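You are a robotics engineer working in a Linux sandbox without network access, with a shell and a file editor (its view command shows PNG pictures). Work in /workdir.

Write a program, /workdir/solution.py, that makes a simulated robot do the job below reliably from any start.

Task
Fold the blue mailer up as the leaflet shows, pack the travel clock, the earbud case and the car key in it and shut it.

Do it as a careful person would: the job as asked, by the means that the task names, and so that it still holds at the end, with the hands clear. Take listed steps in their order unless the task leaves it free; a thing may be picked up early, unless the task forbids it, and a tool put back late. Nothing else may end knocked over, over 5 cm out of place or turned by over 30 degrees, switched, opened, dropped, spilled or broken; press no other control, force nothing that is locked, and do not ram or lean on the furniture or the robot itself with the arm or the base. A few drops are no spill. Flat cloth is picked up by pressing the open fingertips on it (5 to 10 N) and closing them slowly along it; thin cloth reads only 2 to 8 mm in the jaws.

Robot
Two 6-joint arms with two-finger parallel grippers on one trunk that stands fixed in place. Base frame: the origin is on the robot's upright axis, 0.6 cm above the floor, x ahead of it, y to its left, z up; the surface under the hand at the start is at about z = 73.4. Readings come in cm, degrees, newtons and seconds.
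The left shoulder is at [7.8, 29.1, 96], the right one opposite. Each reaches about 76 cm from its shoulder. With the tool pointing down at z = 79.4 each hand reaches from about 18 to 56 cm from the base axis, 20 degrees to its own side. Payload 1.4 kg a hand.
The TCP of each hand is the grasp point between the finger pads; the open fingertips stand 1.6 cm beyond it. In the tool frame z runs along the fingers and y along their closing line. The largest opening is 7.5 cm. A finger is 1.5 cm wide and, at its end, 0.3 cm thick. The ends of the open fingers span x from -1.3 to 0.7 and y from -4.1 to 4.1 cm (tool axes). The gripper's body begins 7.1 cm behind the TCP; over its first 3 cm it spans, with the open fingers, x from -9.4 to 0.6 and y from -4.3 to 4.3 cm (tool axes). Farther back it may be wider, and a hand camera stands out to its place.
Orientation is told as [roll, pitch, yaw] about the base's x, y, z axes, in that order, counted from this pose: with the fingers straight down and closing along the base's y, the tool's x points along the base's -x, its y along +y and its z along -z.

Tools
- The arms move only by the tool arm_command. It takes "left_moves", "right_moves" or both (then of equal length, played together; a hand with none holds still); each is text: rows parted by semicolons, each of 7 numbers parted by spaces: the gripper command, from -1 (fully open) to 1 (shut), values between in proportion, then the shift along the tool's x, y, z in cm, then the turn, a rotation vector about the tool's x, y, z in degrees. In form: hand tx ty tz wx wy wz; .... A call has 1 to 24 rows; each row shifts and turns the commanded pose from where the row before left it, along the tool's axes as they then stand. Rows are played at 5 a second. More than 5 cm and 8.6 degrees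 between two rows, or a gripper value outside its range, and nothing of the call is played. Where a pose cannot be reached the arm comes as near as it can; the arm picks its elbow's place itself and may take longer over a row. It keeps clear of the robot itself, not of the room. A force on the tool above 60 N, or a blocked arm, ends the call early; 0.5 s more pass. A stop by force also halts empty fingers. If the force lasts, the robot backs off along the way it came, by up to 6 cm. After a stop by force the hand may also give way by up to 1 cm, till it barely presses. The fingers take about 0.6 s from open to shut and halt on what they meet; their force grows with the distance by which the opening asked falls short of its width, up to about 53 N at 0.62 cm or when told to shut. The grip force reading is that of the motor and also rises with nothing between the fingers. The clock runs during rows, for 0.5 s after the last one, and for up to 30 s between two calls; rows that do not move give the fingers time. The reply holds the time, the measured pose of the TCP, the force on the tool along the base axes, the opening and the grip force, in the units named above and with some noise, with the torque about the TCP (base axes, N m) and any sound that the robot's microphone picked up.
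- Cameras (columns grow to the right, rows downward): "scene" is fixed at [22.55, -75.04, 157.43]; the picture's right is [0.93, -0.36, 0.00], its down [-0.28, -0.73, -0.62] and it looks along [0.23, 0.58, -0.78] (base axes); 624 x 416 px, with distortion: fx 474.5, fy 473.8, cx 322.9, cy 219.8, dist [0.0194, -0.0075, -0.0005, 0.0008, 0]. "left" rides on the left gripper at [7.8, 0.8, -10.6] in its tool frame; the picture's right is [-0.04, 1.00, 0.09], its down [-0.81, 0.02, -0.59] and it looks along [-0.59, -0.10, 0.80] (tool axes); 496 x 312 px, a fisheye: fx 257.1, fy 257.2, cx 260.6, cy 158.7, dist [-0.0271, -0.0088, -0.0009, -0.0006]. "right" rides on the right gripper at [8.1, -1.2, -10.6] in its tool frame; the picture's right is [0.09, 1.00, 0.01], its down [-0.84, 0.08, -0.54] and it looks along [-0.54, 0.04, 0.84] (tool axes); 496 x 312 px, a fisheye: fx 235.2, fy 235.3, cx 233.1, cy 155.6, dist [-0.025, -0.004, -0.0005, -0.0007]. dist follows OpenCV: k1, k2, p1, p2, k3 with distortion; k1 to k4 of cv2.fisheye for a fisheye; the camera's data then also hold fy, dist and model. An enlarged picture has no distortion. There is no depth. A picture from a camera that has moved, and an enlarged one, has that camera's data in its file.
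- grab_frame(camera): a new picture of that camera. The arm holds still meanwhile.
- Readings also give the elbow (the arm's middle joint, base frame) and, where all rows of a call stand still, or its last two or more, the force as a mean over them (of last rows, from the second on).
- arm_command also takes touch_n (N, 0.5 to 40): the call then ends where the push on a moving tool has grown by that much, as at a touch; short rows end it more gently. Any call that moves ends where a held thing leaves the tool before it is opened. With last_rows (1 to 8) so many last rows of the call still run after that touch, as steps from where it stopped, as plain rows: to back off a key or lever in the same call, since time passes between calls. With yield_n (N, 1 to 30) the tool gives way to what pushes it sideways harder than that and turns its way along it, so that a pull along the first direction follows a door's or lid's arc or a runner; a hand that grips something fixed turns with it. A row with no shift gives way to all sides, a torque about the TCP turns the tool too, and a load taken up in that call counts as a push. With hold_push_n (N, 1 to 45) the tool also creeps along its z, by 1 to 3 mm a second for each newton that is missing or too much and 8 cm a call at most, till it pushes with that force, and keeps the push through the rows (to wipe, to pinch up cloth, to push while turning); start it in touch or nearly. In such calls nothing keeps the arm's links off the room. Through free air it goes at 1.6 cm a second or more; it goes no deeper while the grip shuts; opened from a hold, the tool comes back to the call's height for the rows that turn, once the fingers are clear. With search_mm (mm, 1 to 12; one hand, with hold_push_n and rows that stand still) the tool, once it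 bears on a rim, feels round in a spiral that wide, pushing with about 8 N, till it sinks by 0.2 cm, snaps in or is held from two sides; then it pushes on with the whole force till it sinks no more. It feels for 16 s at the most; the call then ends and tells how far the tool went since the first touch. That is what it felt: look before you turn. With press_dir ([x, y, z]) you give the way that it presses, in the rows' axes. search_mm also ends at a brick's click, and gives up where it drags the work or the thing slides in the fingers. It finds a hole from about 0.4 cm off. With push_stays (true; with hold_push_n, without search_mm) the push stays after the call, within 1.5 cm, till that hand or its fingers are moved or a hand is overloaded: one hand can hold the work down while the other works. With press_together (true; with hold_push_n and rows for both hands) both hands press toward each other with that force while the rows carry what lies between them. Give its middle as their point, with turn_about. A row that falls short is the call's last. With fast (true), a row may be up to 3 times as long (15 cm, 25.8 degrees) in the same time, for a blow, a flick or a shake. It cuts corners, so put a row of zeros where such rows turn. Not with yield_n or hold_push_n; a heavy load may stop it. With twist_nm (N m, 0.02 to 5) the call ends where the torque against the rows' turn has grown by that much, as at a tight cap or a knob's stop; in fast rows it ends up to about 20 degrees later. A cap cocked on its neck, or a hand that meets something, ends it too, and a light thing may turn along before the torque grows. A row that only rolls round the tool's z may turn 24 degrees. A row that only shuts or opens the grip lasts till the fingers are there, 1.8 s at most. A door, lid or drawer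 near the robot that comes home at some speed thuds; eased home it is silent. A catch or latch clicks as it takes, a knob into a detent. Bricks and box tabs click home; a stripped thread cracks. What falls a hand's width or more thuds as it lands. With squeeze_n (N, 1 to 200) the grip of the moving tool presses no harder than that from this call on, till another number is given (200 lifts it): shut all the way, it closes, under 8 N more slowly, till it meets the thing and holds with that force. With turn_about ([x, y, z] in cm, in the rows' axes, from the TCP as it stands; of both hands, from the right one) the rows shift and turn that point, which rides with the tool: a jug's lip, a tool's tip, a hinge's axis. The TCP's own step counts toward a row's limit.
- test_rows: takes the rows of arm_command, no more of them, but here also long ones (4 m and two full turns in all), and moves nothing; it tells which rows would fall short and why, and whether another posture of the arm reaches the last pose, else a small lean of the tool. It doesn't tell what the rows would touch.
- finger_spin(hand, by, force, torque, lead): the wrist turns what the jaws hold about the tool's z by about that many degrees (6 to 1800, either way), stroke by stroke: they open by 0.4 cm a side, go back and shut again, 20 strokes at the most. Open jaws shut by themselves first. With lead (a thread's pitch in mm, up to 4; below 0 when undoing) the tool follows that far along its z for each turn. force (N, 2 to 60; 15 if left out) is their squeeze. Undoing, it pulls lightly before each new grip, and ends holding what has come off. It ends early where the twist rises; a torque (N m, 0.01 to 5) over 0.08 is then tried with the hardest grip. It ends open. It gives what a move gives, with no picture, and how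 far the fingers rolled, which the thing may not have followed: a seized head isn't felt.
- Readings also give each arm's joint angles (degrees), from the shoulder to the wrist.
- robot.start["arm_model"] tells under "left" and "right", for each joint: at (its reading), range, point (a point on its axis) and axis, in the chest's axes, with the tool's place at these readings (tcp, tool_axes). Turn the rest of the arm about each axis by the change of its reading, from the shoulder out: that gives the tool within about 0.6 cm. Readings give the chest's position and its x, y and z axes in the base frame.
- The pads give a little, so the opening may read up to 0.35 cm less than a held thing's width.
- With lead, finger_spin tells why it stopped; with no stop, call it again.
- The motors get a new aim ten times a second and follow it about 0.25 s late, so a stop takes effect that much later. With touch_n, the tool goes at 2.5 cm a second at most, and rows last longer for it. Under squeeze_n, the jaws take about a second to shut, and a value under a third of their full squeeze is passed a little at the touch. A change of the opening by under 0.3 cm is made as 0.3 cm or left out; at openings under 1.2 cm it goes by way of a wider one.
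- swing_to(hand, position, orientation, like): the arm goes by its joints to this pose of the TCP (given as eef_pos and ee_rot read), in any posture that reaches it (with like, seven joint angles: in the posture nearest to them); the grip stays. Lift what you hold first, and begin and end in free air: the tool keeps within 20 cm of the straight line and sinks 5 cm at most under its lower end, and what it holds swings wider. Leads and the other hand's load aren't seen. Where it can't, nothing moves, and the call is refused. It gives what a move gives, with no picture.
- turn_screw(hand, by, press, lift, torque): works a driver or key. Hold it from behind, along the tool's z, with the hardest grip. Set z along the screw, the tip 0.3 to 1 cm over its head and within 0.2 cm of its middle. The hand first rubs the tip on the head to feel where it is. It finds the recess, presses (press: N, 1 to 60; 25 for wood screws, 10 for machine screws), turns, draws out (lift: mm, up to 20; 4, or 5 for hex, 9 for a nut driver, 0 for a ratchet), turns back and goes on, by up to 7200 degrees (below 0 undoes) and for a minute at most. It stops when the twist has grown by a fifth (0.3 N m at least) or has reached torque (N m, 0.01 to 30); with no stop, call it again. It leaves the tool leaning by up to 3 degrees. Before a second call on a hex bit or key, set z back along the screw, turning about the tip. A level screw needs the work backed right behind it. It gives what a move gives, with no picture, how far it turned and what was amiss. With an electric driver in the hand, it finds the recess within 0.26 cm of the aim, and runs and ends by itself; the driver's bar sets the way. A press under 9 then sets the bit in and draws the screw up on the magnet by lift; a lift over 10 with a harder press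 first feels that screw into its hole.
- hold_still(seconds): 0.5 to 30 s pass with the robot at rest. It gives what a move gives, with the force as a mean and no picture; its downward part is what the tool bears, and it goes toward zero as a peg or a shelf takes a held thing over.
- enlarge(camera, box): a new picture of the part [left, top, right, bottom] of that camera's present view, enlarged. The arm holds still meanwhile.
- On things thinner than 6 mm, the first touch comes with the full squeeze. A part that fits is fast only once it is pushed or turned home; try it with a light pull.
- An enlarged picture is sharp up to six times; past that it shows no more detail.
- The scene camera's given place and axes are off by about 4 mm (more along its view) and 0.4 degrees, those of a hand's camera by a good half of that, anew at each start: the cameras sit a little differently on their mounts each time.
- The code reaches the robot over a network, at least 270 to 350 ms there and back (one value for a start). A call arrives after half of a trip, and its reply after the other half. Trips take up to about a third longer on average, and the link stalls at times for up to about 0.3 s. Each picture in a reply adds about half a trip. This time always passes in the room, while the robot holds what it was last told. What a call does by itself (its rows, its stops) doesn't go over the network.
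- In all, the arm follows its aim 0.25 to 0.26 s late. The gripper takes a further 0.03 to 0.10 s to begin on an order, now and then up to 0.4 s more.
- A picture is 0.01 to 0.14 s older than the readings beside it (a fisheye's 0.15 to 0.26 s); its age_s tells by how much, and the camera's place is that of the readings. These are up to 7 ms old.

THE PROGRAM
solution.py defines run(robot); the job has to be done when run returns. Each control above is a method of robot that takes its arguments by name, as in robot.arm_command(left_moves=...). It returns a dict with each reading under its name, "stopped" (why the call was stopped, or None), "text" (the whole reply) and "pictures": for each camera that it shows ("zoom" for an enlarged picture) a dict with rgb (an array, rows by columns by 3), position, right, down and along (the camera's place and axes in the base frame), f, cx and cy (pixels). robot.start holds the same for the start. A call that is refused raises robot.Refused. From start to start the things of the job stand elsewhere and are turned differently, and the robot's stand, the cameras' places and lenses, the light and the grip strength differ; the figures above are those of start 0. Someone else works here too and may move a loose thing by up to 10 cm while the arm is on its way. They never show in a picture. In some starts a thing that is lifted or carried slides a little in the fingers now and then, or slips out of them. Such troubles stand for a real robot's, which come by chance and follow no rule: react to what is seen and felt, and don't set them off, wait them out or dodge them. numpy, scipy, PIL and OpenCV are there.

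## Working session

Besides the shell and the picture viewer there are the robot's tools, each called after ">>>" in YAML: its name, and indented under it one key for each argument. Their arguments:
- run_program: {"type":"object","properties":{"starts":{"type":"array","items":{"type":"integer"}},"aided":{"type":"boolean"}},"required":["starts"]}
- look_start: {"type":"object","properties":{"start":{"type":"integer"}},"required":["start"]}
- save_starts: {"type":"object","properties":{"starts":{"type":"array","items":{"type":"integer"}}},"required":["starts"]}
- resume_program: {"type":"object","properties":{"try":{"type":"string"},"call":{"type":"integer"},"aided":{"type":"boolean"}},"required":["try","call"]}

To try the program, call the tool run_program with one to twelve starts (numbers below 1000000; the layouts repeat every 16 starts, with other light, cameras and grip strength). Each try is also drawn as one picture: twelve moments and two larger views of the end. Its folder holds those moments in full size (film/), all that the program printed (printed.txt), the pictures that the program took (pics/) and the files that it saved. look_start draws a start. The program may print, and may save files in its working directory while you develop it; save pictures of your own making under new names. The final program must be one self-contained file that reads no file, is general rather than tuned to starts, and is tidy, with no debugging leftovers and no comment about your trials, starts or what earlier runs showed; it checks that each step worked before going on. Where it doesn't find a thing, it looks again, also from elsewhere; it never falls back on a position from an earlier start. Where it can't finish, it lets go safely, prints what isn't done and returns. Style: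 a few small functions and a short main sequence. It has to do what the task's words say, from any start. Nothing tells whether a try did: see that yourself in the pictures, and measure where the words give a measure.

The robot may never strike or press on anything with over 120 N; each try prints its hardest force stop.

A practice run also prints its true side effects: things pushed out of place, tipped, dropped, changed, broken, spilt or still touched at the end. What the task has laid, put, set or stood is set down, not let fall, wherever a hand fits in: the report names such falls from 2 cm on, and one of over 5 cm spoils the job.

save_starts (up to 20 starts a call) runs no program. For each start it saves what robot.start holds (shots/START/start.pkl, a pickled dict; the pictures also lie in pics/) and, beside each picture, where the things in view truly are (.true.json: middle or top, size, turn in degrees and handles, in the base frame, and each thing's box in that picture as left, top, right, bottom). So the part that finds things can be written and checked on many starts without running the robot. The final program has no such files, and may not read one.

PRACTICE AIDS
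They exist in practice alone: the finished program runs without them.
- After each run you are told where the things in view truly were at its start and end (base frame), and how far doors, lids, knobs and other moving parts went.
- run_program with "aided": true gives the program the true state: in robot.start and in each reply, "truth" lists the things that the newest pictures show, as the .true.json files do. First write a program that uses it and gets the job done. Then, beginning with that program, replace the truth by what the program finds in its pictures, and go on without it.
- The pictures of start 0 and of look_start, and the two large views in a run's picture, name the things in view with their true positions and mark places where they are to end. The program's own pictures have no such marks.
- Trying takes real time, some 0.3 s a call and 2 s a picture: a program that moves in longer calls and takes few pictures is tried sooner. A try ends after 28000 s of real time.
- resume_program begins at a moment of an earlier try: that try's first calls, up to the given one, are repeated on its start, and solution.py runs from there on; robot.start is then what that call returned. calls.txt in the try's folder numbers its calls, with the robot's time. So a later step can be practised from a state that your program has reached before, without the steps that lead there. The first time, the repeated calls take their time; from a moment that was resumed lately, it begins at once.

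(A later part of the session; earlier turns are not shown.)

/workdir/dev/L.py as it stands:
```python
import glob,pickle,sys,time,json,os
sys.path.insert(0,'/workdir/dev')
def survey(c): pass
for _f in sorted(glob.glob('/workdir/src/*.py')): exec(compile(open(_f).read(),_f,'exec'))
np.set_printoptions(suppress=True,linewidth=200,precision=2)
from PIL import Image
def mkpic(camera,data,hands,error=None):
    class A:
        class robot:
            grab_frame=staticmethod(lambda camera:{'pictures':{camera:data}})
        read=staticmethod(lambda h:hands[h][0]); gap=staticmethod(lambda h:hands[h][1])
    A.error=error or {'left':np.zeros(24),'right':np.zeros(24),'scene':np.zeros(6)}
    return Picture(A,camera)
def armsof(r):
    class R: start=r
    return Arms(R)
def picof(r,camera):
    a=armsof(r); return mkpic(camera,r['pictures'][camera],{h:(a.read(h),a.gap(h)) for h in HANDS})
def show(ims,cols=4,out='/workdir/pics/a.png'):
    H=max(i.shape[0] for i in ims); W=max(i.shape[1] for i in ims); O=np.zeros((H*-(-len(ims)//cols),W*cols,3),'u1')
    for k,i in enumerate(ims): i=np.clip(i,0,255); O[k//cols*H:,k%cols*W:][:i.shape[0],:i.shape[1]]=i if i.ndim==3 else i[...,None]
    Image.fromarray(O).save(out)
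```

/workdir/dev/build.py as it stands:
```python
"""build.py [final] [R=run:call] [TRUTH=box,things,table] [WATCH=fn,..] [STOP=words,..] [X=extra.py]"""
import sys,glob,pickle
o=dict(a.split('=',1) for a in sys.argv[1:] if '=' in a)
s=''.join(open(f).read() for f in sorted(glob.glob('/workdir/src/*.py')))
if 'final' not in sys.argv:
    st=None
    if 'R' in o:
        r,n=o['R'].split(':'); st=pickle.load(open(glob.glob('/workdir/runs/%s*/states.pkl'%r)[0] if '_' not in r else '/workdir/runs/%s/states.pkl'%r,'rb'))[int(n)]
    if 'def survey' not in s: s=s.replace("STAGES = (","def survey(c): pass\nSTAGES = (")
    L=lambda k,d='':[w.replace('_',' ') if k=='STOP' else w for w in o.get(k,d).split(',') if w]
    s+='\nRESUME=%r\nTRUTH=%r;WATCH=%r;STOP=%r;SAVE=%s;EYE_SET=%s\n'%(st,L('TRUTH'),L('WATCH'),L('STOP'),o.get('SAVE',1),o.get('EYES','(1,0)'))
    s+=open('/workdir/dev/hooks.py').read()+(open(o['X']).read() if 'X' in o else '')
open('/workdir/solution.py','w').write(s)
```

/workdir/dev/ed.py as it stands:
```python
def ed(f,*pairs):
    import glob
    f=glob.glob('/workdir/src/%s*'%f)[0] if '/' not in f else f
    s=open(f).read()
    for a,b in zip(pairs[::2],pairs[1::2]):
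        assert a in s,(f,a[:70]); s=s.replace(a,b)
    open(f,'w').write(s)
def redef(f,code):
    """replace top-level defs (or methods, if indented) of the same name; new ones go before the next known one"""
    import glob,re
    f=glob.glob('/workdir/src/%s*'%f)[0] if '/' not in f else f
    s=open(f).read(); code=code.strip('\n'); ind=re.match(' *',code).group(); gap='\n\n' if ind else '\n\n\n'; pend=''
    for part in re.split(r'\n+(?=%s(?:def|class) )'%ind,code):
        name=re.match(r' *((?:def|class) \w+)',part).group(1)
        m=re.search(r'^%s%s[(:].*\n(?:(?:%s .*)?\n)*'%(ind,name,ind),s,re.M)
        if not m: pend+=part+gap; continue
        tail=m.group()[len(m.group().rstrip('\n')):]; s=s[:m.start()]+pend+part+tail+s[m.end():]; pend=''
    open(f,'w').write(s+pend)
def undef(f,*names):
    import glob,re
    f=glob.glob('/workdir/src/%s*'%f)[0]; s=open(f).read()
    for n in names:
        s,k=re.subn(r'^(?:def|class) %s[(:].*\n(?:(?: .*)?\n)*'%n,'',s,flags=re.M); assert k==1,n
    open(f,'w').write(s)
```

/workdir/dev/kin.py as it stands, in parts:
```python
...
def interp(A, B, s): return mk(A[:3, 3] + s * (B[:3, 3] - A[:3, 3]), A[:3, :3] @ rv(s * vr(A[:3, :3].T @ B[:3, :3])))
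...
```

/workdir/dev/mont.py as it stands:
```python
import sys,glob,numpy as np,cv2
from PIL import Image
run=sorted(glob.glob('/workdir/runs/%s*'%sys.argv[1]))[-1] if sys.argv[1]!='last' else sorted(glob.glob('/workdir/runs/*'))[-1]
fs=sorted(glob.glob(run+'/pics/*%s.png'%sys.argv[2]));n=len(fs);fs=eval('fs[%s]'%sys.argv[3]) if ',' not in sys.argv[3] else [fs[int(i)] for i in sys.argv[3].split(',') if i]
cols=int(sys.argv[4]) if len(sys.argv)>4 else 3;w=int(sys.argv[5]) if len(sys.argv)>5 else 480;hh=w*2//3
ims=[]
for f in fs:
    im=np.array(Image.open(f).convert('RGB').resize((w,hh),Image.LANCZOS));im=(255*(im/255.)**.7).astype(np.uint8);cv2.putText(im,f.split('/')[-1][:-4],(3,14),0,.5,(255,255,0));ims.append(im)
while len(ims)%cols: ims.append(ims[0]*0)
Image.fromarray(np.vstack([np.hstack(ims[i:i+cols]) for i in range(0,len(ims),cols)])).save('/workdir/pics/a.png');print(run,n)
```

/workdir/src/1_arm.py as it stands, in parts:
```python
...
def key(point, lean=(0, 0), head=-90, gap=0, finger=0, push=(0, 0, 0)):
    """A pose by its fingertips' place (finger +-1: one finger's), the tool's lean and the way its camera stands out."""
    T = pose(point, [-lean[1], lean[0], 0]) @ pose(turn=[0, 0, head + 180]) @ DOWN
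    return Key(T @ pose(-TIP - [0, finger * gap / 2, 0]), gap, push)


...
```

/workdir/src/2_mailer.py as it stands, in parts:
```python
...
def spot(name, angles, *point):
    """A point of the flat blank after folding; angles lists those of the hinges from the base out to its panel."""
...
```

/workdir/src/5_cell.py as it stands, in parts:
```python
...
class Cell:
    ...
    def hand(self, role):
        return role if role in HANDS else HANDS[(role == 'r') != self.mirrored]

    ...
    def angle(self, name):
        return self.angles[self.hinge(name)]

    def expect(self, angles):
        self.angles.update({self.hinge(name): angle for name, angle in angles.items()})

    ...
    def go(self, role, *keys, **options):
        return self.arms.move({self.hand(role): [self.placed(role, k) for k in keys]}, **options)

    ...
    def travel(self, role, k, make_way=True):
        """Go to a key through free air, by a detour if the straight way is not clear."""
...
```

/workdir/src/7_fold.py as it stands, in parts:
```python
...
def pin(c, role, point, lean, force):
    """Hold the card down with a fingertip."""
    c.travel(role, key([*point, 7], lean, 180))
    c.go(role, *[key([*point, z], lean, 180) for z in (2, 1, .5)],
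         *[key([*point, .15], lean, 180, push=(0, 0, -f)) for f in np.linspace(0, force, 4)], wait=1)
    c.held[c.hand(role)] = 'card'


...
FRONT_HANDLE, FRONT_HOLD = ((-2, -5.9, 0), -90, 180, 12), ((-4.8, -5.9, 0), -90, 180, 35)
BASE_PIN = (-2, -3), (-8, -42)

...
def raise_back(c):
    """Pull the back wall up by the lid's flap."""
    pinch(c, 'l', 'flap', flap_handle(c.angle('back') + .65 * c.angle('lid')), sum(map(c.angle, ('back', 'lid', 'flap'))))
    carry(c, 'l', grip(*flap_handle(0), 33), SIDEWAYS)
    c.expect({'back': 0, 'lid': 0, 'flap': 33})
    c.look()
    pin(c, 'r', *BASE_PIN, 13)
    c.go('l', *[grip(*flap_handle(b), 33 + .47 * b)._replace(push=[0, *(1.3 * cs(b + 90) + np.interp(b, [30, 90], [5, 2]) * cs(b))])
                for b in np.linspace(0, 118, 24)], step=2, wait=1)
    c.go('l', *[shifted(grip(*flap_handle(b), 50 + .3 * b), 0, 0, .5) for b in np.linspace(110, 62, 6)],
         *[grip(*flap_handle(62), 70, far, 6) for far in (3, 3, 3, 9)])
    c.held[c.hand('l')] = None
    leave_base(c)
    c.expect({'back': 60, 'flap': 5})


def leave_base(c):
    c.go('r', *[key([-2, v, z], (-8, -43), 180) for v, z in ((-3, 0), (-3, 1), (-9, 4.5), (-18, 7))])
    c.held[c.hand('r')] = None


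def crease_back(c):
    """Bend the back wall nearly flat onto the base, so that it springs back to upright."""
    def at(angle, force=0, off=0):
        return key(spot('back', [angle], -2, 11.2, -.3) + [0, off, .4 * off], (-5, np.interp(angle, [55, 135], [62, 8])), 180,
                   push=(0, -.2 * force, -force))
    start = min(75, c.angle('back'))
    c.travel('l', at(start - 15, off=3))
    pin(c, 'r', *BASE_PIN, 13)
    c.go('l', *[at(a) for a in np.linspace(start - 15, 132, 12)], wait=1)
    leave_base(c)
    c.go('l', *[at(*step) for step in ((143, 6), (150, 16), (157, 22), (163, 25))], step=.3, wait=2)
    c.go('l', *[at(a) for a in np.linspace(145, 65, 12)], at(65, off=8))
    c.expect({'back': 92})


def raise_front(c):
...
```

```bash
cd /workdir && cat dev/pr.py dev/phys.py dev/sim.py; ls runs/066_start9 runs/066_start9/pics | head -60
```

```text
import sys; sys.path.insert(0,'/workdir/dev')
from L import *
NM=['f']*10+['plate']*4+['motor','boom','cam','j6','j5motor','j4','fore','fore','fore','fore']
def pair(M,kl,kr):
    A,B=balls('left',M@kl.pose,kl.gap),balls('right',M@kr.pose,kr.gap); D=np.linalg.norm(A[:,None]-B,axis=2)-RADII-RADII[:,None]; i,j=np.unravel_index(D.argmin(),D.shape)
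    return '%.1f %s-%s ch %.1f %.1f m %d %d'%(D.min(),NM[i],NM[j],room_to_chest(A),room_to_chest(B),margin('left',M@kl.pose),margin('right',M@kr.pose))
if __name__=='__main__':
  M=pose([38,-1,74],[0,0,8])
  for pv,lean in ((20,(-12,-26)),(19,(-8,-32)),(18,(-5,-35)),(17,(-5,-30))):
    print(pv,lean,[pair(M,key([-2,v,z],(0,7),180,4,1),key([-2,pv,0],lean,180)) for v,z in((29.4,0),(26.1,5.2))])
  for pv,lean in ((-1.5,(-5,28)),(0,(-5,32)),(1,(-5,30))):
    print(pv,lean,[pair(M,key([-2,pv,0],lean,180),key([-2,v,z],(0,-7),180,4,-1)) for v,z in((-12.2,0),(-8.5,5.7))])
  for e in ((22,27,30),(22,33,30),(24,36,28)):
    g=gaze(np.add(e,[0,0,74]),[40,3,79]); gr=Key(MIRROR_Y@g.pose@MIRROR_Y,7.5)
    for st in((43,-1,-45),(39.5,0,-90)):
      M=pose([*st[:2],74],[0,0,st[2]]); print(e,st,[pair(np.eye(4),on(M,grip((-u,-5.9,0),-90,180,sl,a,far)),gr) for u,sl in((2,12),(4.8,34)) for a,far in((66,9.5),(85,3))])
"""physics stand-in on my own model"""
from sim import *
import copy

class Phys:
    class Refused(Exception): pass
    def __init__(s,xy=(38,-5),yaw=0,ang={},ratio=.6,zt=73.35,**k):
        s.mo=mo=build(zt,**k); s.d=d=mujoco.MjData(mo); s.H=hulls(mo); s.ratio=ratio; s.zt=zt
        s.start=start(8); s.T={h:read_pose(s.start,h) for h in HANDS}; s.g={h:-1 for h in HANDS}; s.sq={h:53 for h in HANDS}
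        d.joint('box').qpos=[xy[0]/100,xy[1]/100,(zt+.15)/100,np.cos(np.radians(yaw/2)),0,0,np.sin(np.radians(yaw/2))]
        s.hq=np.array([mo.joint(n).qposadr[0] for n in LONG]); s.aq={h:np.array([mo.joint(h[0]+str(j)).qposadr[0] for j in range(6)]) for h in HANDS}
        s.hj=np.array([mo.joint(n).id for n in LONG]); s.k0=mo.jnt_stiffness[s.hj].copy(); a0=np.radians([ang.get(n,0) for n in LONG])/ratio; s.mx=.2+np.maximum(a0,0); s.mn=-.2+np.minimum(a0,0)
        for n,a in ang.items(): d.joint(n).qpos=np.radians(a); mo.qpos_spring[mo.joint(n).qposadr]=np.radians(a)
        for h in HANDS:
            setarm(mo,d,h,s.T[h],7.5); mo.qpos_spring[s.aq[h]]=d.qpos[s.aq[h]]
            for j in range(6): mo.jnt_stiffness[mo.joint(h[0]+str(j)).id]=KP[j]
        s.fq={h:[mo.joint(h[0]+k).qposadr[0] for k in('f1','f-1')] for h in HANDS}
        s.L=geoms(mo,'l_'); s.R=geoms(mo,'r_'); s.C=geoms(mo,'chest'); s.names=[mo.geom(i).name for i in range(mo.ngeom)]; s.n=0; s.seen={}; s.frames=[]; s.lock=set(); s.step(.2)
    def step(s,t,q1={}):
        mo,d=s.mo,s.d; n=max(1,round(t/.01)); q0={h:mo.qpos_spring[s.aq[h]].copy() for h in q1}
        for i in range(n):
            for h in q1: mo.qpos_spring[s.aq[h]]=q0[h]+(np.radians(q1[h]-REST)-q0[h])*(i+1)/n
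            for h in HANDS: d.qfrc_applied[s.fq[h]]=np.clip(85*(3.75*(1-s.g[h])-100*d.qpos[s.fq[h]].sum()-.7*(s.g[h]>.999))*.6,-s.sq[h],s.sq[h])
            q=d.qpos[s.hq]; s.mx=np.maximum(s.mx,q); s.mn=np.minimum(s.mn,q); m=np.maximum(s.mx,-s.mn)
            mo.qpos_spring[s.hq]=s.ratio*np.where(s.mx>=-s.mn,s.mx-.2,s.mn+.2); mo.jnt_stiffness[s.hj]=s.k0*.2/(m-s.ratio*(m-.2))*np.interp(m,[1,2.5],[1,.6])
            mujoco.mj_step(mo,d,round(.01/mo.opt.timestep))
        for k in 'lr':
            a=[np.degrees(d.joint(k+c).qpos[0]) for c in 'oti']
            if k not in s.lock and a[0]>84 and sum(a)>265:
                s.lock.add(k); print('  [click]',k)
                for c in 'oti': mo.qpos_spring[mo.joint(k+c).qposadr]=np.pi/2; mo.jnt_stiffness[mo.joint(k+c).id]=2
        f=np.zeros(6)
        for i,c in enumerate(d.contact):
            a,b=sorted([s.names[c.geom1],s.names[c.geom2]],key=lambda n:n[1:2]!='_')
            if a[1:2]=='_':
                mujoco.mj_contactForce(mo,d,i,f)
                if f[0]>.02: s.seen[a+':'+b]=max(s.seen.get(a+':'+b,0),f[0])
        for v in (mindist(mo,d,s.L,s.R,.015),mindist(mo,d,s.L[3:]+s.R[3:],s.C,.015)):
            if v[1]: k='NEAR '+v[1]+':'+v[2]; s.seen[k]=min(s.seen.get(k,9),v[0])
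        s.frames.append((s.n,d.qpos.copy()))
    def pose(s): b=s.d.body('base'); return mk(b.xpos*100,b.xmat.reshape(3,3))
    def angles(s): return dict(zip(LONG,np.degrees(s.d.qpos[s.hq])))
    def rep(s):
        r=dict(s.start); r['text']=''; s.n+=1; M=s.pose()
        r['truth']=[dict(name='blue mailer',centre=M[:3,3].round(2),yaw=np.degrees(np.arctan2(M[1,0],M[0,0])),tilt=round(np.degrees(np.arccos(min(1,M[2,2])))),foot_top_z=[s.zt,s.zt+.3])]
        r['truth']+=[dict(name='blue mailer '+LONG[n],now=a,pivot=app(M,[*[p[2] for p in PAN if p[0]==n][0],0])) for n,a in s.angles().items()]
        for h in HANDS:
            t=s.d.site(h); r[h+'_eef_pos']=t.xpos*100; r[h+'_ee_rot']=Rot.from_matrix(t.xmat.reshape(3,3)@DOWN).as_euler('xyz',degrees=True); r[h+'_finger_gap']=round(100*s.d.qpos[s.fq[h]].sum(),2)
            r[h+'_ft_force']=''; r[h+'_grip_force']=round(-s.d.qfrc_applied[s.fq[h][0]],1)
        return r
    def arm_command(s,squeeze_n=None,**k):
        R={h:[np.array(r.split(),float) for r in k[h+'_moves'].split(';')] for h in HANDS if h+'_moves' in k}
        for i in range(max(map(len,R.values()))):
            for h in R:
                v=R[h][i]; s.T[h]=s.T[h]@mk(v[1:4],rv(v[4:])); s.g[h]=v[0]
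                if squeeze_n: s.sq[h]=min(53,squeeze_n)
            s.step(.2,{h:ik(h,s.T[h]) for h in R})
        s.step(.4); return s.rep()
    def grab_frame(s,**k):
        if s.seen: print('    [f%d]'%len(s.frames),' '.join('%s=%.1f'%kv for kv in s.seen.items())); s.seen={}
        return s.rep()
    enlarge=grab_frame
    def hold_still(s,**k): return s.rep()
    def film(s,idx,views=((200,25),),span=50,cols=4,W=380,Hh=290,at=(0,0,8),out='/workdir/pics/a.png',skip=('upper','elbow','fore','chest','chestl','chestr')):
        d=mujoco.MjData(s.mo); ims=[]
        for i in idx:
            d.qpos[:]=s.frames[min(i,len(s.frames)-1)][1]; mujoco.mj_kinematics(s.mo,d)
            for az,el in views:
                im=render(s.mo,d,s.H,d.body('base').xpos*100+at,az,el,span,W,Hh,skip); cv2.putText(im,str(i),(3,14),0,.5,(0,0,0)); ims.append(im)
        while len(ims)%cols: ims.append(ims[0]*0)
        Image.fromarray(np.vstack([np.hstack(ims[i:i+cols]) for i in range(0,len(ims),cols)])).save(out)
"""offline stand-in for the robot, on my own model"""
import sys; sys.path.insert(0,'/workdir/dev')
from model import *
from util import *
from scipy.spatial import ConvexHull
LONG={'F':'front wall','B':'back wall','lid':'lid','flap':'tuck flap'}
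for n in('left','right'): LONG.update({n[0]+'fe':n+' front ear',n[0]+'be':n+' back ear',n[0]+'o':n+' outer wall',n[0]+'t':n+' wall top',n[0]+'i':n+' inner wall',n[0]+'w':n+' lid wing'})
def hulls(mo):
    H={}
    for i in range(mo.ngeom):
        t=mo.geom_type[i];s=mo.geom_size[i]
        if t==7: k=mo.geom_dataid[i];V=mo.mesh_vert[mo.mesh_vertadr[k]:][:mo.mesh_vertnum[k]]
        elif t==6: V=np.array([(a,b,c) for a in(-1,1) for b in(-1,1) for c in(-1,1)])*s
        else: V=np.array([(s[0]*np.cos(a),s[0]*np.sin(a),z*s[1]) for a in np.arange(12)*np.pi/6 for z in(-1,1)])
        h=ConvexHull(V);H[i]=(V,h.simplices,h.equations[:,:3])
    return H
def render(mo,d,H,at,az,el,span,W=420,Hh=320,skip=()):
    a,e=np.radians([az,el]);fw=-np.array([np.cos(a)*np.cos(e),np.sin(a)*np.cos(e),np.sin(e)]);rt=np.array([-np.sin(a),np.cos(a),0]);R=np.array([rt,np.cross(fw,rt),fw])
    im=np.full((Hh,W,3),230.);Z=np.full((Hh,W),1e9);ID=np.full((Hh,W),-1);k=W/span
    for i,(V,S,N) in H.items():
        if mo.geom(i).name[2:] in skip or mo.geom(i).name in skip: continue
        G=d.geom_xmat[i].reshape(3,3);P=((V@G.T+d.geom_xpos[i])*100-at)@R.T*k+[W/2,Hh/2,0];NN=N@G.T@R.T
        for s,n in zip(S,NN):
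            if n[2]>-1e-3: continue
            p=P[s];x0,y0=np.maximum(p[:,:2].min(0).astype(int),0);x1,y1=np.minimum(p[:,:2].max(0).astype(int)+2,[W,Hh])
            if x0>=x1 or y0>=y1: continue
            mk_=np.zeros((y1-y0,x1-x0),np.uint8);cv2.fillConvexPoly(mk_,((p[:,:2]-[x0,y0])*16).astype(np.int32),1,8,4)
            yy,xx=np.mgrid[y0:y1,x0:x1];z=np.clip(p[0,2]-(n[0]*(xx-p[0,0])+n[1]*(yy-p[0,1]))/n[2],p[:,2].min(),p[:,2].max());o=(mk_>0)&(z<Z[y0:y1,x0:x1])
            Z[y0:y1,x0:x1][o]=z[o];ID[y0:y1,x0:x1][o]=i;im[y0:y1,x0:x1][o]=mo.geom_rgba[i,:3]*255*(.75+.5*(n@[-.4,-.6,-.7]))
    im[(ID!=np.roll(ID,1,0))|(ID!=np.roll(ID,1,1))]*=.4
    return np.clip(im,0,255).astype(np.uint8)
class Kin:
    class Refused(Exception): pass
    def __init__(s,i):
        s.start=start(i); s.T={h:read_pose(s.start,h) for h in HANDS}; s.truth=list(truth(i).values()); s.n=0; s.g={h:-1 for h in HANDS}
        s.mo=build(); s.d=mujoco.MjData(s.mo); s.L=geoms(s.mo,'l_'); s.R=geoms(s.mo,'r_'); s.seen=set()
    def rep(s):
        r=dict(s.start); r['truth']=s.truth; s.n+=1
        for h in HANDS: r[h+'_eef_pos']=s.T[h][:3,3]; r[h+'_ee_rot']=Rot.from_matrix(s.T[h][:3,:3]@DOWN).as_euler('xyz',degrees=True)
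        return r
    def check(s):
        for h in HANDS: setarm(s.mo,s.d,h,s.T[h],3.75*(1-s.g[h]))
        mujoco.mj_kinematics(s.mo,s.d)
        for v in (mindist(s.mo,s.d,s.L,s.R,.012),mindist(s.mo,s.d,s.L[1:]+s.R[1:],[s.mo.geom('chest').id],.012)):
            if v[1] and v[1:] not in s.seen: s.seen.add(v[1:]); print('call',s.n,'close %.1f %s %s'%v,file=sys.stderr)
    def arm_command(s,**k):
        R={h:[np.array(r.split(),float) for r in k[h+'_moves'].split(';')] for h in HANDS if h+'_moves' in k}
        for i in range(max(map(len,R.values()))):
            for h in R: v=R[h][i]; s.T[h]=s.T[h]@mk(v[1:4],rv(v[4:])); s.g[h]=v[0]
            s.check()
        return s.rep()
    def swing_to(s,hand,position,orientation,like=None): s.T[hand]=mk(position,rot('xyz',orientation)@DOWN); s.check(); return s.rep()
    def __getattr__(s,n): return lambda **k: s.rep()
runs/066_start9:
L014_raise_back_wall.pkl
L015_raise_back_wall.pkl
L016_crease_back_wall.pkl
L017_crease_back_wall.pkl
L018_crease_back_wall.pkl
L019_crease_back_wall.pkl
calls.txt
detail.txt
film
film.png
pics
printed.txt
solution.py
states.pkl

runs/066_start9/pics:
318_zoom.json
318_zoom.png
323_right.json
323_right.png
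325_right.json
325_right.png
326_left.json
326_left.png
327_zoom.json
327_zoom.png
336_left.json
336_left.png
338_left.json
338_left.png
341_right.json
341_right.png
343_right.json
343_right.png
344_zoom.json
344_zoom.png
349_zoom.json
349_zoom.png
352_zoom.json
352_zoom.png
355_zoom.json
355_zoom.png
357_left.json
357_left.png
359_left.json
359_left.png
361_right.json
361_right.png
363_right.json
363_right.png
364_zoom.json
364_zoom.png
370_zoom.json
370_zoom.png
373_zoom.json
373_zoom.png
375_zoom.json
375_zoom.png
377_left.json
```

```bash
cd /workdir && sed -n 110,122p dev/ops.py; sed -n 160,166p dev/ops.py; sed -n 183,187p dev/ops.py; python3 dev/mont.py 066 zoom 0:12 4 400; ls runs/066_start9/pics | grep zoom.png | tr '\n' ' '
```

```text
def back_wall(x, top=118):
    hold(x, 'r', *HB, F=13)
    for b0, b1 in ((0, 40), (40, 90), (90, top)):
        x.go(l=[gripL(b, 0, 33 + .47 * b) + ([0, *(1.3 * cs(b + 90) + np.interp(b, [30, 90], [5, 2]) * cs(b))],) for b in np.linspace(b0, b1, 9)], step=2, say='B'); x.look()
    x.go(l=[on(mk([0, 0, .5]), gripL(b, 0, 50 + .3 * b)) for b in np.linspace(top - 8, 62, 6)] + [gripL(62, 0, 70, 2.5, 6)] * 3 + [gripL(62, 0, 70, 9, 6)]); x.look('free')
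def press_back(x):
    k = lambda a, F=0, back=0: on(mk([0, back, .4 * back]), key(app(fold('B', B=a), [-2, 11.2, -.3]), (-5, np.interp(a, [55, 135], [62, 8])), 180)) + ([0, -.2 * F, -F],)
    x.go(l=[key([-2, 29, 23], (-5, 40), 180), k(45, 0, 17), k(45)]); x.look('at')
    x.go(l=[k(a) for a in np.linspace(55, 132, 10)], wait=1, say=132); x.look()
    x.go(r=[key([-2, v, z], (-8, l), 180) for v, z, l in ((-3, 0, -42), (-3, 1, -42), (-9, 4, -45), (-18, 6, -45))]); x.look('out')
    for a, F in ((143, 6), (150, 16), (157, 22), (163, 25)):
        x.go(l=[k(a, F)], step=.3, wait=1, say=a); x.look()
    x.go(l=[k(a) for a in np.linspace(145, 65, 12)] + [k(65, 0, 8)]); x.look('rest')
def gripI(o, e, r=2.5, gap=0, f=None): return on(mk([0, -1.5, 0]) @ mk(np.insert([9.83, 0] + 6.99 * cs(o) + r * cs(e if f is None else f), 1, 0), rot('y', 90 - e)), key([0, 0, 0], (0, -15), -90, gap))
def raise_side(x):
    f = ang(x, 'ri'); g = lambda f, r, gap, e: gripI(0, e, r, gap, f); e = max(33, f)
    x.go(r=[g(60, 16, 3, 60), g(f + 10, 11, 3, e + 12), g(f + 2, 8, 3, e), g(f + 3, 5, 3, e), g(f + 4, 2.5, 2, e), g(f + 4, 2.5, 0, e)], step=1.5, wait=3, say='grip'); x.look('grip')
    x.go(r=[gripI(o, e + (85 - e) * o / 85) for o in np.linspace(0, 85, 9)], say='o'); x.look()
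    x.go(r=[gripI(o, 80) for o in (65, 45)] + [gripI(45, 80, 2.5, 4)] * 2 + [gripI(45, 80, 9, 4)]); x.look('free')
def nudge(x):
def nudge(x):
    k = lambda a, out=0: key(app(fold('B', B=a), [12.3, 19.3, -.4]) + [out, 0, 0], (45, -8), -90)
    x.go(r=[k(100, 6), k(68, 5), k(68)] + [k(a) for a in (75, 85, 91)], wait=1, say='nudge'); x.look()
    x.go(r=[k(82), k(82, 5), k(100, 7), key([22, 0, 17], (15, -20), -90)]); x.look('nudged')
def roll(x):
/workdir/runs/066_start9 13
318_zoom.png 327_zoom.png 344_zoom.png 349_zoom.png 352_zoom.png 355_zoom.png 364_zoom.png 370_zoom.png 373_zoom.png 375_zoom.png 384_zoom.png 399_zoom.png 414_zoom.png 
```

View /workdir/pics/a.png

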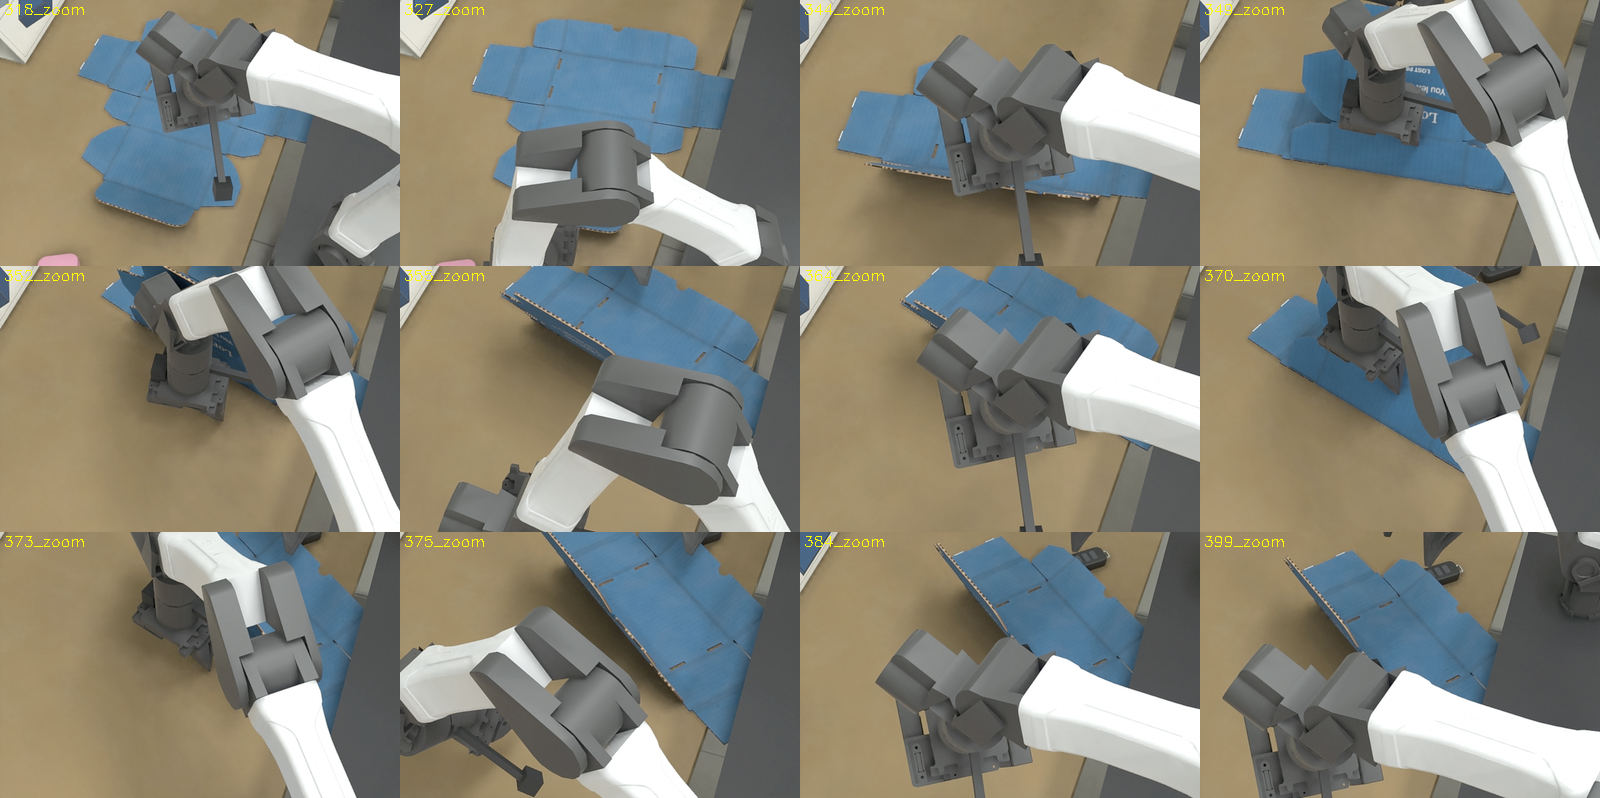

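```bash
cd /workdir/dev && cat > /tmp/p.py <<'EOF'
from ed import *
redef('7_', '''
def leave_base(c):
    c.go('r', *[key([-2, v, z], BASE_PIN[1], 180) for v, z in ((-3.5, 0), (-3.5, 1), (-9, 4.5), (-18, 7))])
    c.held[c.hand('r')] = None


def crease_back(c):
    """Bend the back wall nearly flat onto the base, so that it springs back to upright."""
    def at(angle, force=0, off=0):
        return key(spot('back', [angle], -2, 11.2, -.3) + [0, off, .4 * off], (-5, np.interp(angle, [55, 135], [62, 12])), 180,
                   push=(0, -.2 * force, -force))
    start = min(75, c.angle('back'))
    c.travel('l', at(start - 15, off=3))
    pin(c, 'r', *BASE_PIN)
    c.go('l', *[at(a) for a in np.linspace(start - 15, 132, 12)])
    c.go('l', *[at(*step) for step in ((143, 6), (150, 16), (157, 22), (163, 25))], step=.3, wait=2)
    c.go('l', *[at(a) for a in np.linspace(145, 65, 12)], at(65, off=8))
    leave_base(c)
    c.expect({'back': 92})
''')
ed('7_', "BASE_PIN = (-2, -3), (-8, -42)","BASE_PIN = (-2, -3.5), (-8, -46), 20","*BASE_PIN, 13)","*BASE_PIN)")
EOF
python3 - < /tmp/p.py && python3 build.py TRUTH=box,things,table WATCH=roll_side,shut,crease_back,fold_wing R=066_start9:299; grep -n "" ../runs/066_start9/calls.txt | sed -n '274,278p;298,301p' | cut -c1-120
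```

```text
274:274 445.8 s grab_frame
275:275 446.2 s enlarge
276:276 449.8 s arm_command
277:277 453.3 s arm_command
278:278 456.1 s arm_command
298:298 494.7 s grab_frame
299:299 495.2 s enlarge
300:300 499.4 s arm_command
301:301 502.4 s arm_command
```

>>> resume_program:
  try: "066_start9"
  call: 299
  aided: true

```text
start 9: the program ran to its end; ended at 1579 s after 617 calls; force stops 0; side effects: none; picture: runs/067_start9/film.png
truly, at the start (base frame, cm): blue mailer middle [45.7, -8.9, 74.5], turned -32.0 degrees; travel clock middle [33.7, 18.9, 75.3], turned 125.0 degrees; blue mailer inside top [45.9, -8.6, 74.7], turned -32.0 degrees; earbud case middle [45.5, 25.3, 75.5], turned 83.0 degrees; car key middle [28.8, -40.8, 75.2], turned -50.0 degrees; blue mailer front wall middle [40.9, -16.5, 74.5], turned to 0.0 degrees (shut 90.0, open 0.0); blue mailer left front ear middle [30.7, -10.0, 74.5], turned to -0.0 degrees (shut 90.0, open 0.0); blue mailer left inner wall middle [28.9, 1.7, 74.5], turned to 0.0 degrees (shut 90.0, open 0.0); blue mailer left wall top middle [31.8, -0.1, 74.5], turned to 0.0 degrees (shut 90.0, open 0.0); blue mailer left outer wall middle [34.7, -2.0, 74.5], turned to -0.0 degrees (shut 90.0, open 0.0); blue mailer right front ear middle [51.2, -22.9, 74.5], turned to -0.0 degrees (shut 90.0, open 0.0); blue mailer left back ear middle [40.2, 5.1, 74.5], turned to 0.0 degrees (shut 90.0, open 0.0); blue mailer right outer wall middle [56.7, -15.8, 74.5], turned to -0.0 degrees (shut 90.0, open 0.0); blue mailer left lid wing middle [46.0, 12.2, 74.5], turned to 0.0 degrees (shut 90.0, open 0.0); blue mailer back wall middle [50.6, -1.2, 74.5], turned to -0.0 degrees (shut 90.0, open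 0.0); blue mailer right wall top middle [59.7, -17.7, 74.5], turned to 0.0 degrees (shut 90.0, open 0.0)
truly, at the end (base frame, cm): blue mailer middle [39.3, 3.4, 74.5], turned -93.0 degrees; blue mailer left wall top middle [39.8, 12.9, 80.8], turned to 88.3 degrees (shut 90.0, open 0.0); blue mailer left lid wing middle [39.9, 11.8, 78.6], turned to 95.0 degrees (shut 90.0, open 0.0); blue mailer left outer wall middle [39.8, 13.2, 77.7], turned to 89.5 degrees (shut 90.0, open 0.0); blue mailer right wall top middle [38.9, -6.1, 80.9], turned to 79.9 degrees (shut 90.0, open 0.0); blue mailer lid middle [39.6, 3.4, 80.9], turned to 90.1 degrees (shut 90.0, open 0.0); blue mailer tuck flap middle [33.8, 3.6, 78.3], turned to 89.2 degrees (shut 90.0, open 0.0); blue mailer right lid wing middle [39.1, -5.4, 78.6], turned to 89.0 degrees (shut 90.0, open 0.0); blue mailer right outer wall middle [38.8, -6.5, 77.7], turned to 89.6 degrees (shut 90.0, open 0.0); blue mailer front wall middle [33.4, 3.6, 77.7], turned to 89.3 degrees (shut 90.0, open 0.0); blue mailer right inner wall middle [38.9, -5.8, 77.8], turned to 99.3 degrees (shut 90.0, open 0.0); blue mailer left back ear middle [48.2, 13.4, 77.5], turned to -67.7 degrees (shut 90.0, open 0.0); blue mailer right back ear middle [47.2, -7.4, 77.5], turned to -69.4 degrees (shut 90.0, open 0.0); blue mailer back wall middle [45.3, 3.1, 77.7], turned to 88.7 degrees (shut 90.0, open 0.0)
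truly, parts that move: blue mailer front wall turns from 90 (shut) to 0 (open) degrees: 0 at the start, 0 to 90.8 on the way, 89.3 at the end; blue mailer left front ear turns from 90 (shut) to 0 (open) degrees: -0 at the start, -0.1 to 150.5 on the way, 89.5 at the end; blue mailer left inner wall turns from 90 (shut) to 0 (open) degrees: 0 at the start, -1.6 to 99.6 on the way, 91 at the end; blue mailer left wall top turns from 90 (shut) to 0 (open) degrees: 0 at the start, -1.5 to 98.9 on the way, 88.3 at the end; blue mailer left outer wall turns from 90 (shut) to 0 (open) degrees: -0 at the start, -1.4 to 89.7 on the way, 89.5 at the end; blue mailer right front ear turns from 90 (shut) to 0 (open) degrees: -0 at the start, -0 to 152.1 on the way, 89.5 at the end; blue mailer left back ear turns from 90 (shut) to 0 (open) degrees: 0 at the start, -77.9 to 0.1 on the way, -67.7 at the end; blue mailer right outer wall turns from 90 (shut) to 0 (open) degrees: -0 at the start, -0 to 89.9 on the way, 89.6 at the end
  #378 (39.5 0.1 -91) F=90
fold back ear   #388 (39.4 0.1 -91) 
fold front ear   #398 (39.5 0.1 -91) fe+=80
fold back ear~   #408 (41.9 0.1 -96) F=48
fold back ear~   #417 (41.9 0.3 -96) B=83 F=90
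fold back ear~   #427 (41.9 0.2 -96) 
fold front ear~   #437 (42.0 0.2 -96) fe-=79
lift side flap~   #450 (41.9 -0.1 -96) o-=6
To raise the side wall: the side flap is not in the jaws
raise side wall~   #464 (44.2 -0.4 -91) F=48 t-=10
turn mailer to robot~   #479 (40.1 -0.0 -90) 
raise side wall~   #488 (40.1 0.1 -91) F=90
raise side wall~   #499 (40.2 0.0 -90) fe-=84 o-=35
set back wall upright~   #508 (40.2 -0.0 -90) B=94
   !! #515 stopped in row 10 (left hand): the held thing left the tool; the commanded pose is now the measured  ['heard: click, click']
lock side wall~   #541 (40.5 -0.2 -91) B=84 be-=-62 fe-=90 i-=91 o-=90 t-=88
set back wall upright~   #550 (40.2 0.1 -90) B=89
lift side flap   #560 (40.2 0.1 -90) 
lift side flap   #569 (40.4 0.1 -90) be-=-68
lift side flap   #582 (40.6 0.2 -89) o+=6
To raise the side wall: the side flap is not in the jaws
raise side wall   #596 (40.6 0.2 -89) t+=7
lift side flap   #605 (40.7 0.3 -90) 
lift side flap   #618 (40.9 0.5 -88) 
To raise the side wall: the side flap is not in the jaws
raise side wall   #632 (40.9 0.5 -88) 
raise side wall   #641 (41.2 0.5 -89) 
raise side wall   #652 (41.2 0.4 -88) fe+=84 o+=35
   !! #659 stopped in row 10 (right hand): the held thing left the tool; the commanded pose is now the measured []
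   !! #670  ['heard: click, click']
lock side wall   #679 (41.6 0.5 -88) be+=-69 fe+=90 i+=99 o+=90 t+=80
pack earbud case   #698 (41.5 0.5 -88)  case[-3.5 -0.1  1.3] y90 t0
pack car key   #717 (41.5 0.5 -88)  case[-3.5 -0.1  1.3] y90 t0  key[ 3.9 -0.3  1. ] y88 t0
pack travel clock   #739 (41.5 0.6 -88)  case[-5.4 -0.   1.3] y86 t0  key[6.2 0.1 1. ] y101 t0 lock[ 0.7 -0.4  1.1] y90 t0
fold lids wing   #748 (41.8 0.6 -89) 
fold lids wing   #764 (42.0 0.8 -87) flap=-3 lid=-2 w+=95
turn mailer to robot   #775 (42.0 0.9 -88) 
turn mailer to robot   #790 (40.1 0.1 -90) 
fold lids wing~   #799 (40.3 0.1 -90) 
fold lids wing~   #815 (40.0 0.1 -89) lid=2 w-=11
fold lids wing~   #831 (40.2 -0.2 -90) lid=-2 w-=95
crease lids flap~   #844 (40.5 -0.2 -91) B=82 be+=-58 lid=2
shut lid~   #854 (40.5 -0.2 -91) flap=52
shut lid~   #885 (37.6 2.6 -85) B=85 be+=-64 flap=73 lid=50 w+=90
shut lid~   #916 (38.8 3.6 -93) B=89 be+=-69 flap=89 lid=90
The mailer is folded, packed and shut.
calls 916 cpu 10 clock 1578.2
```

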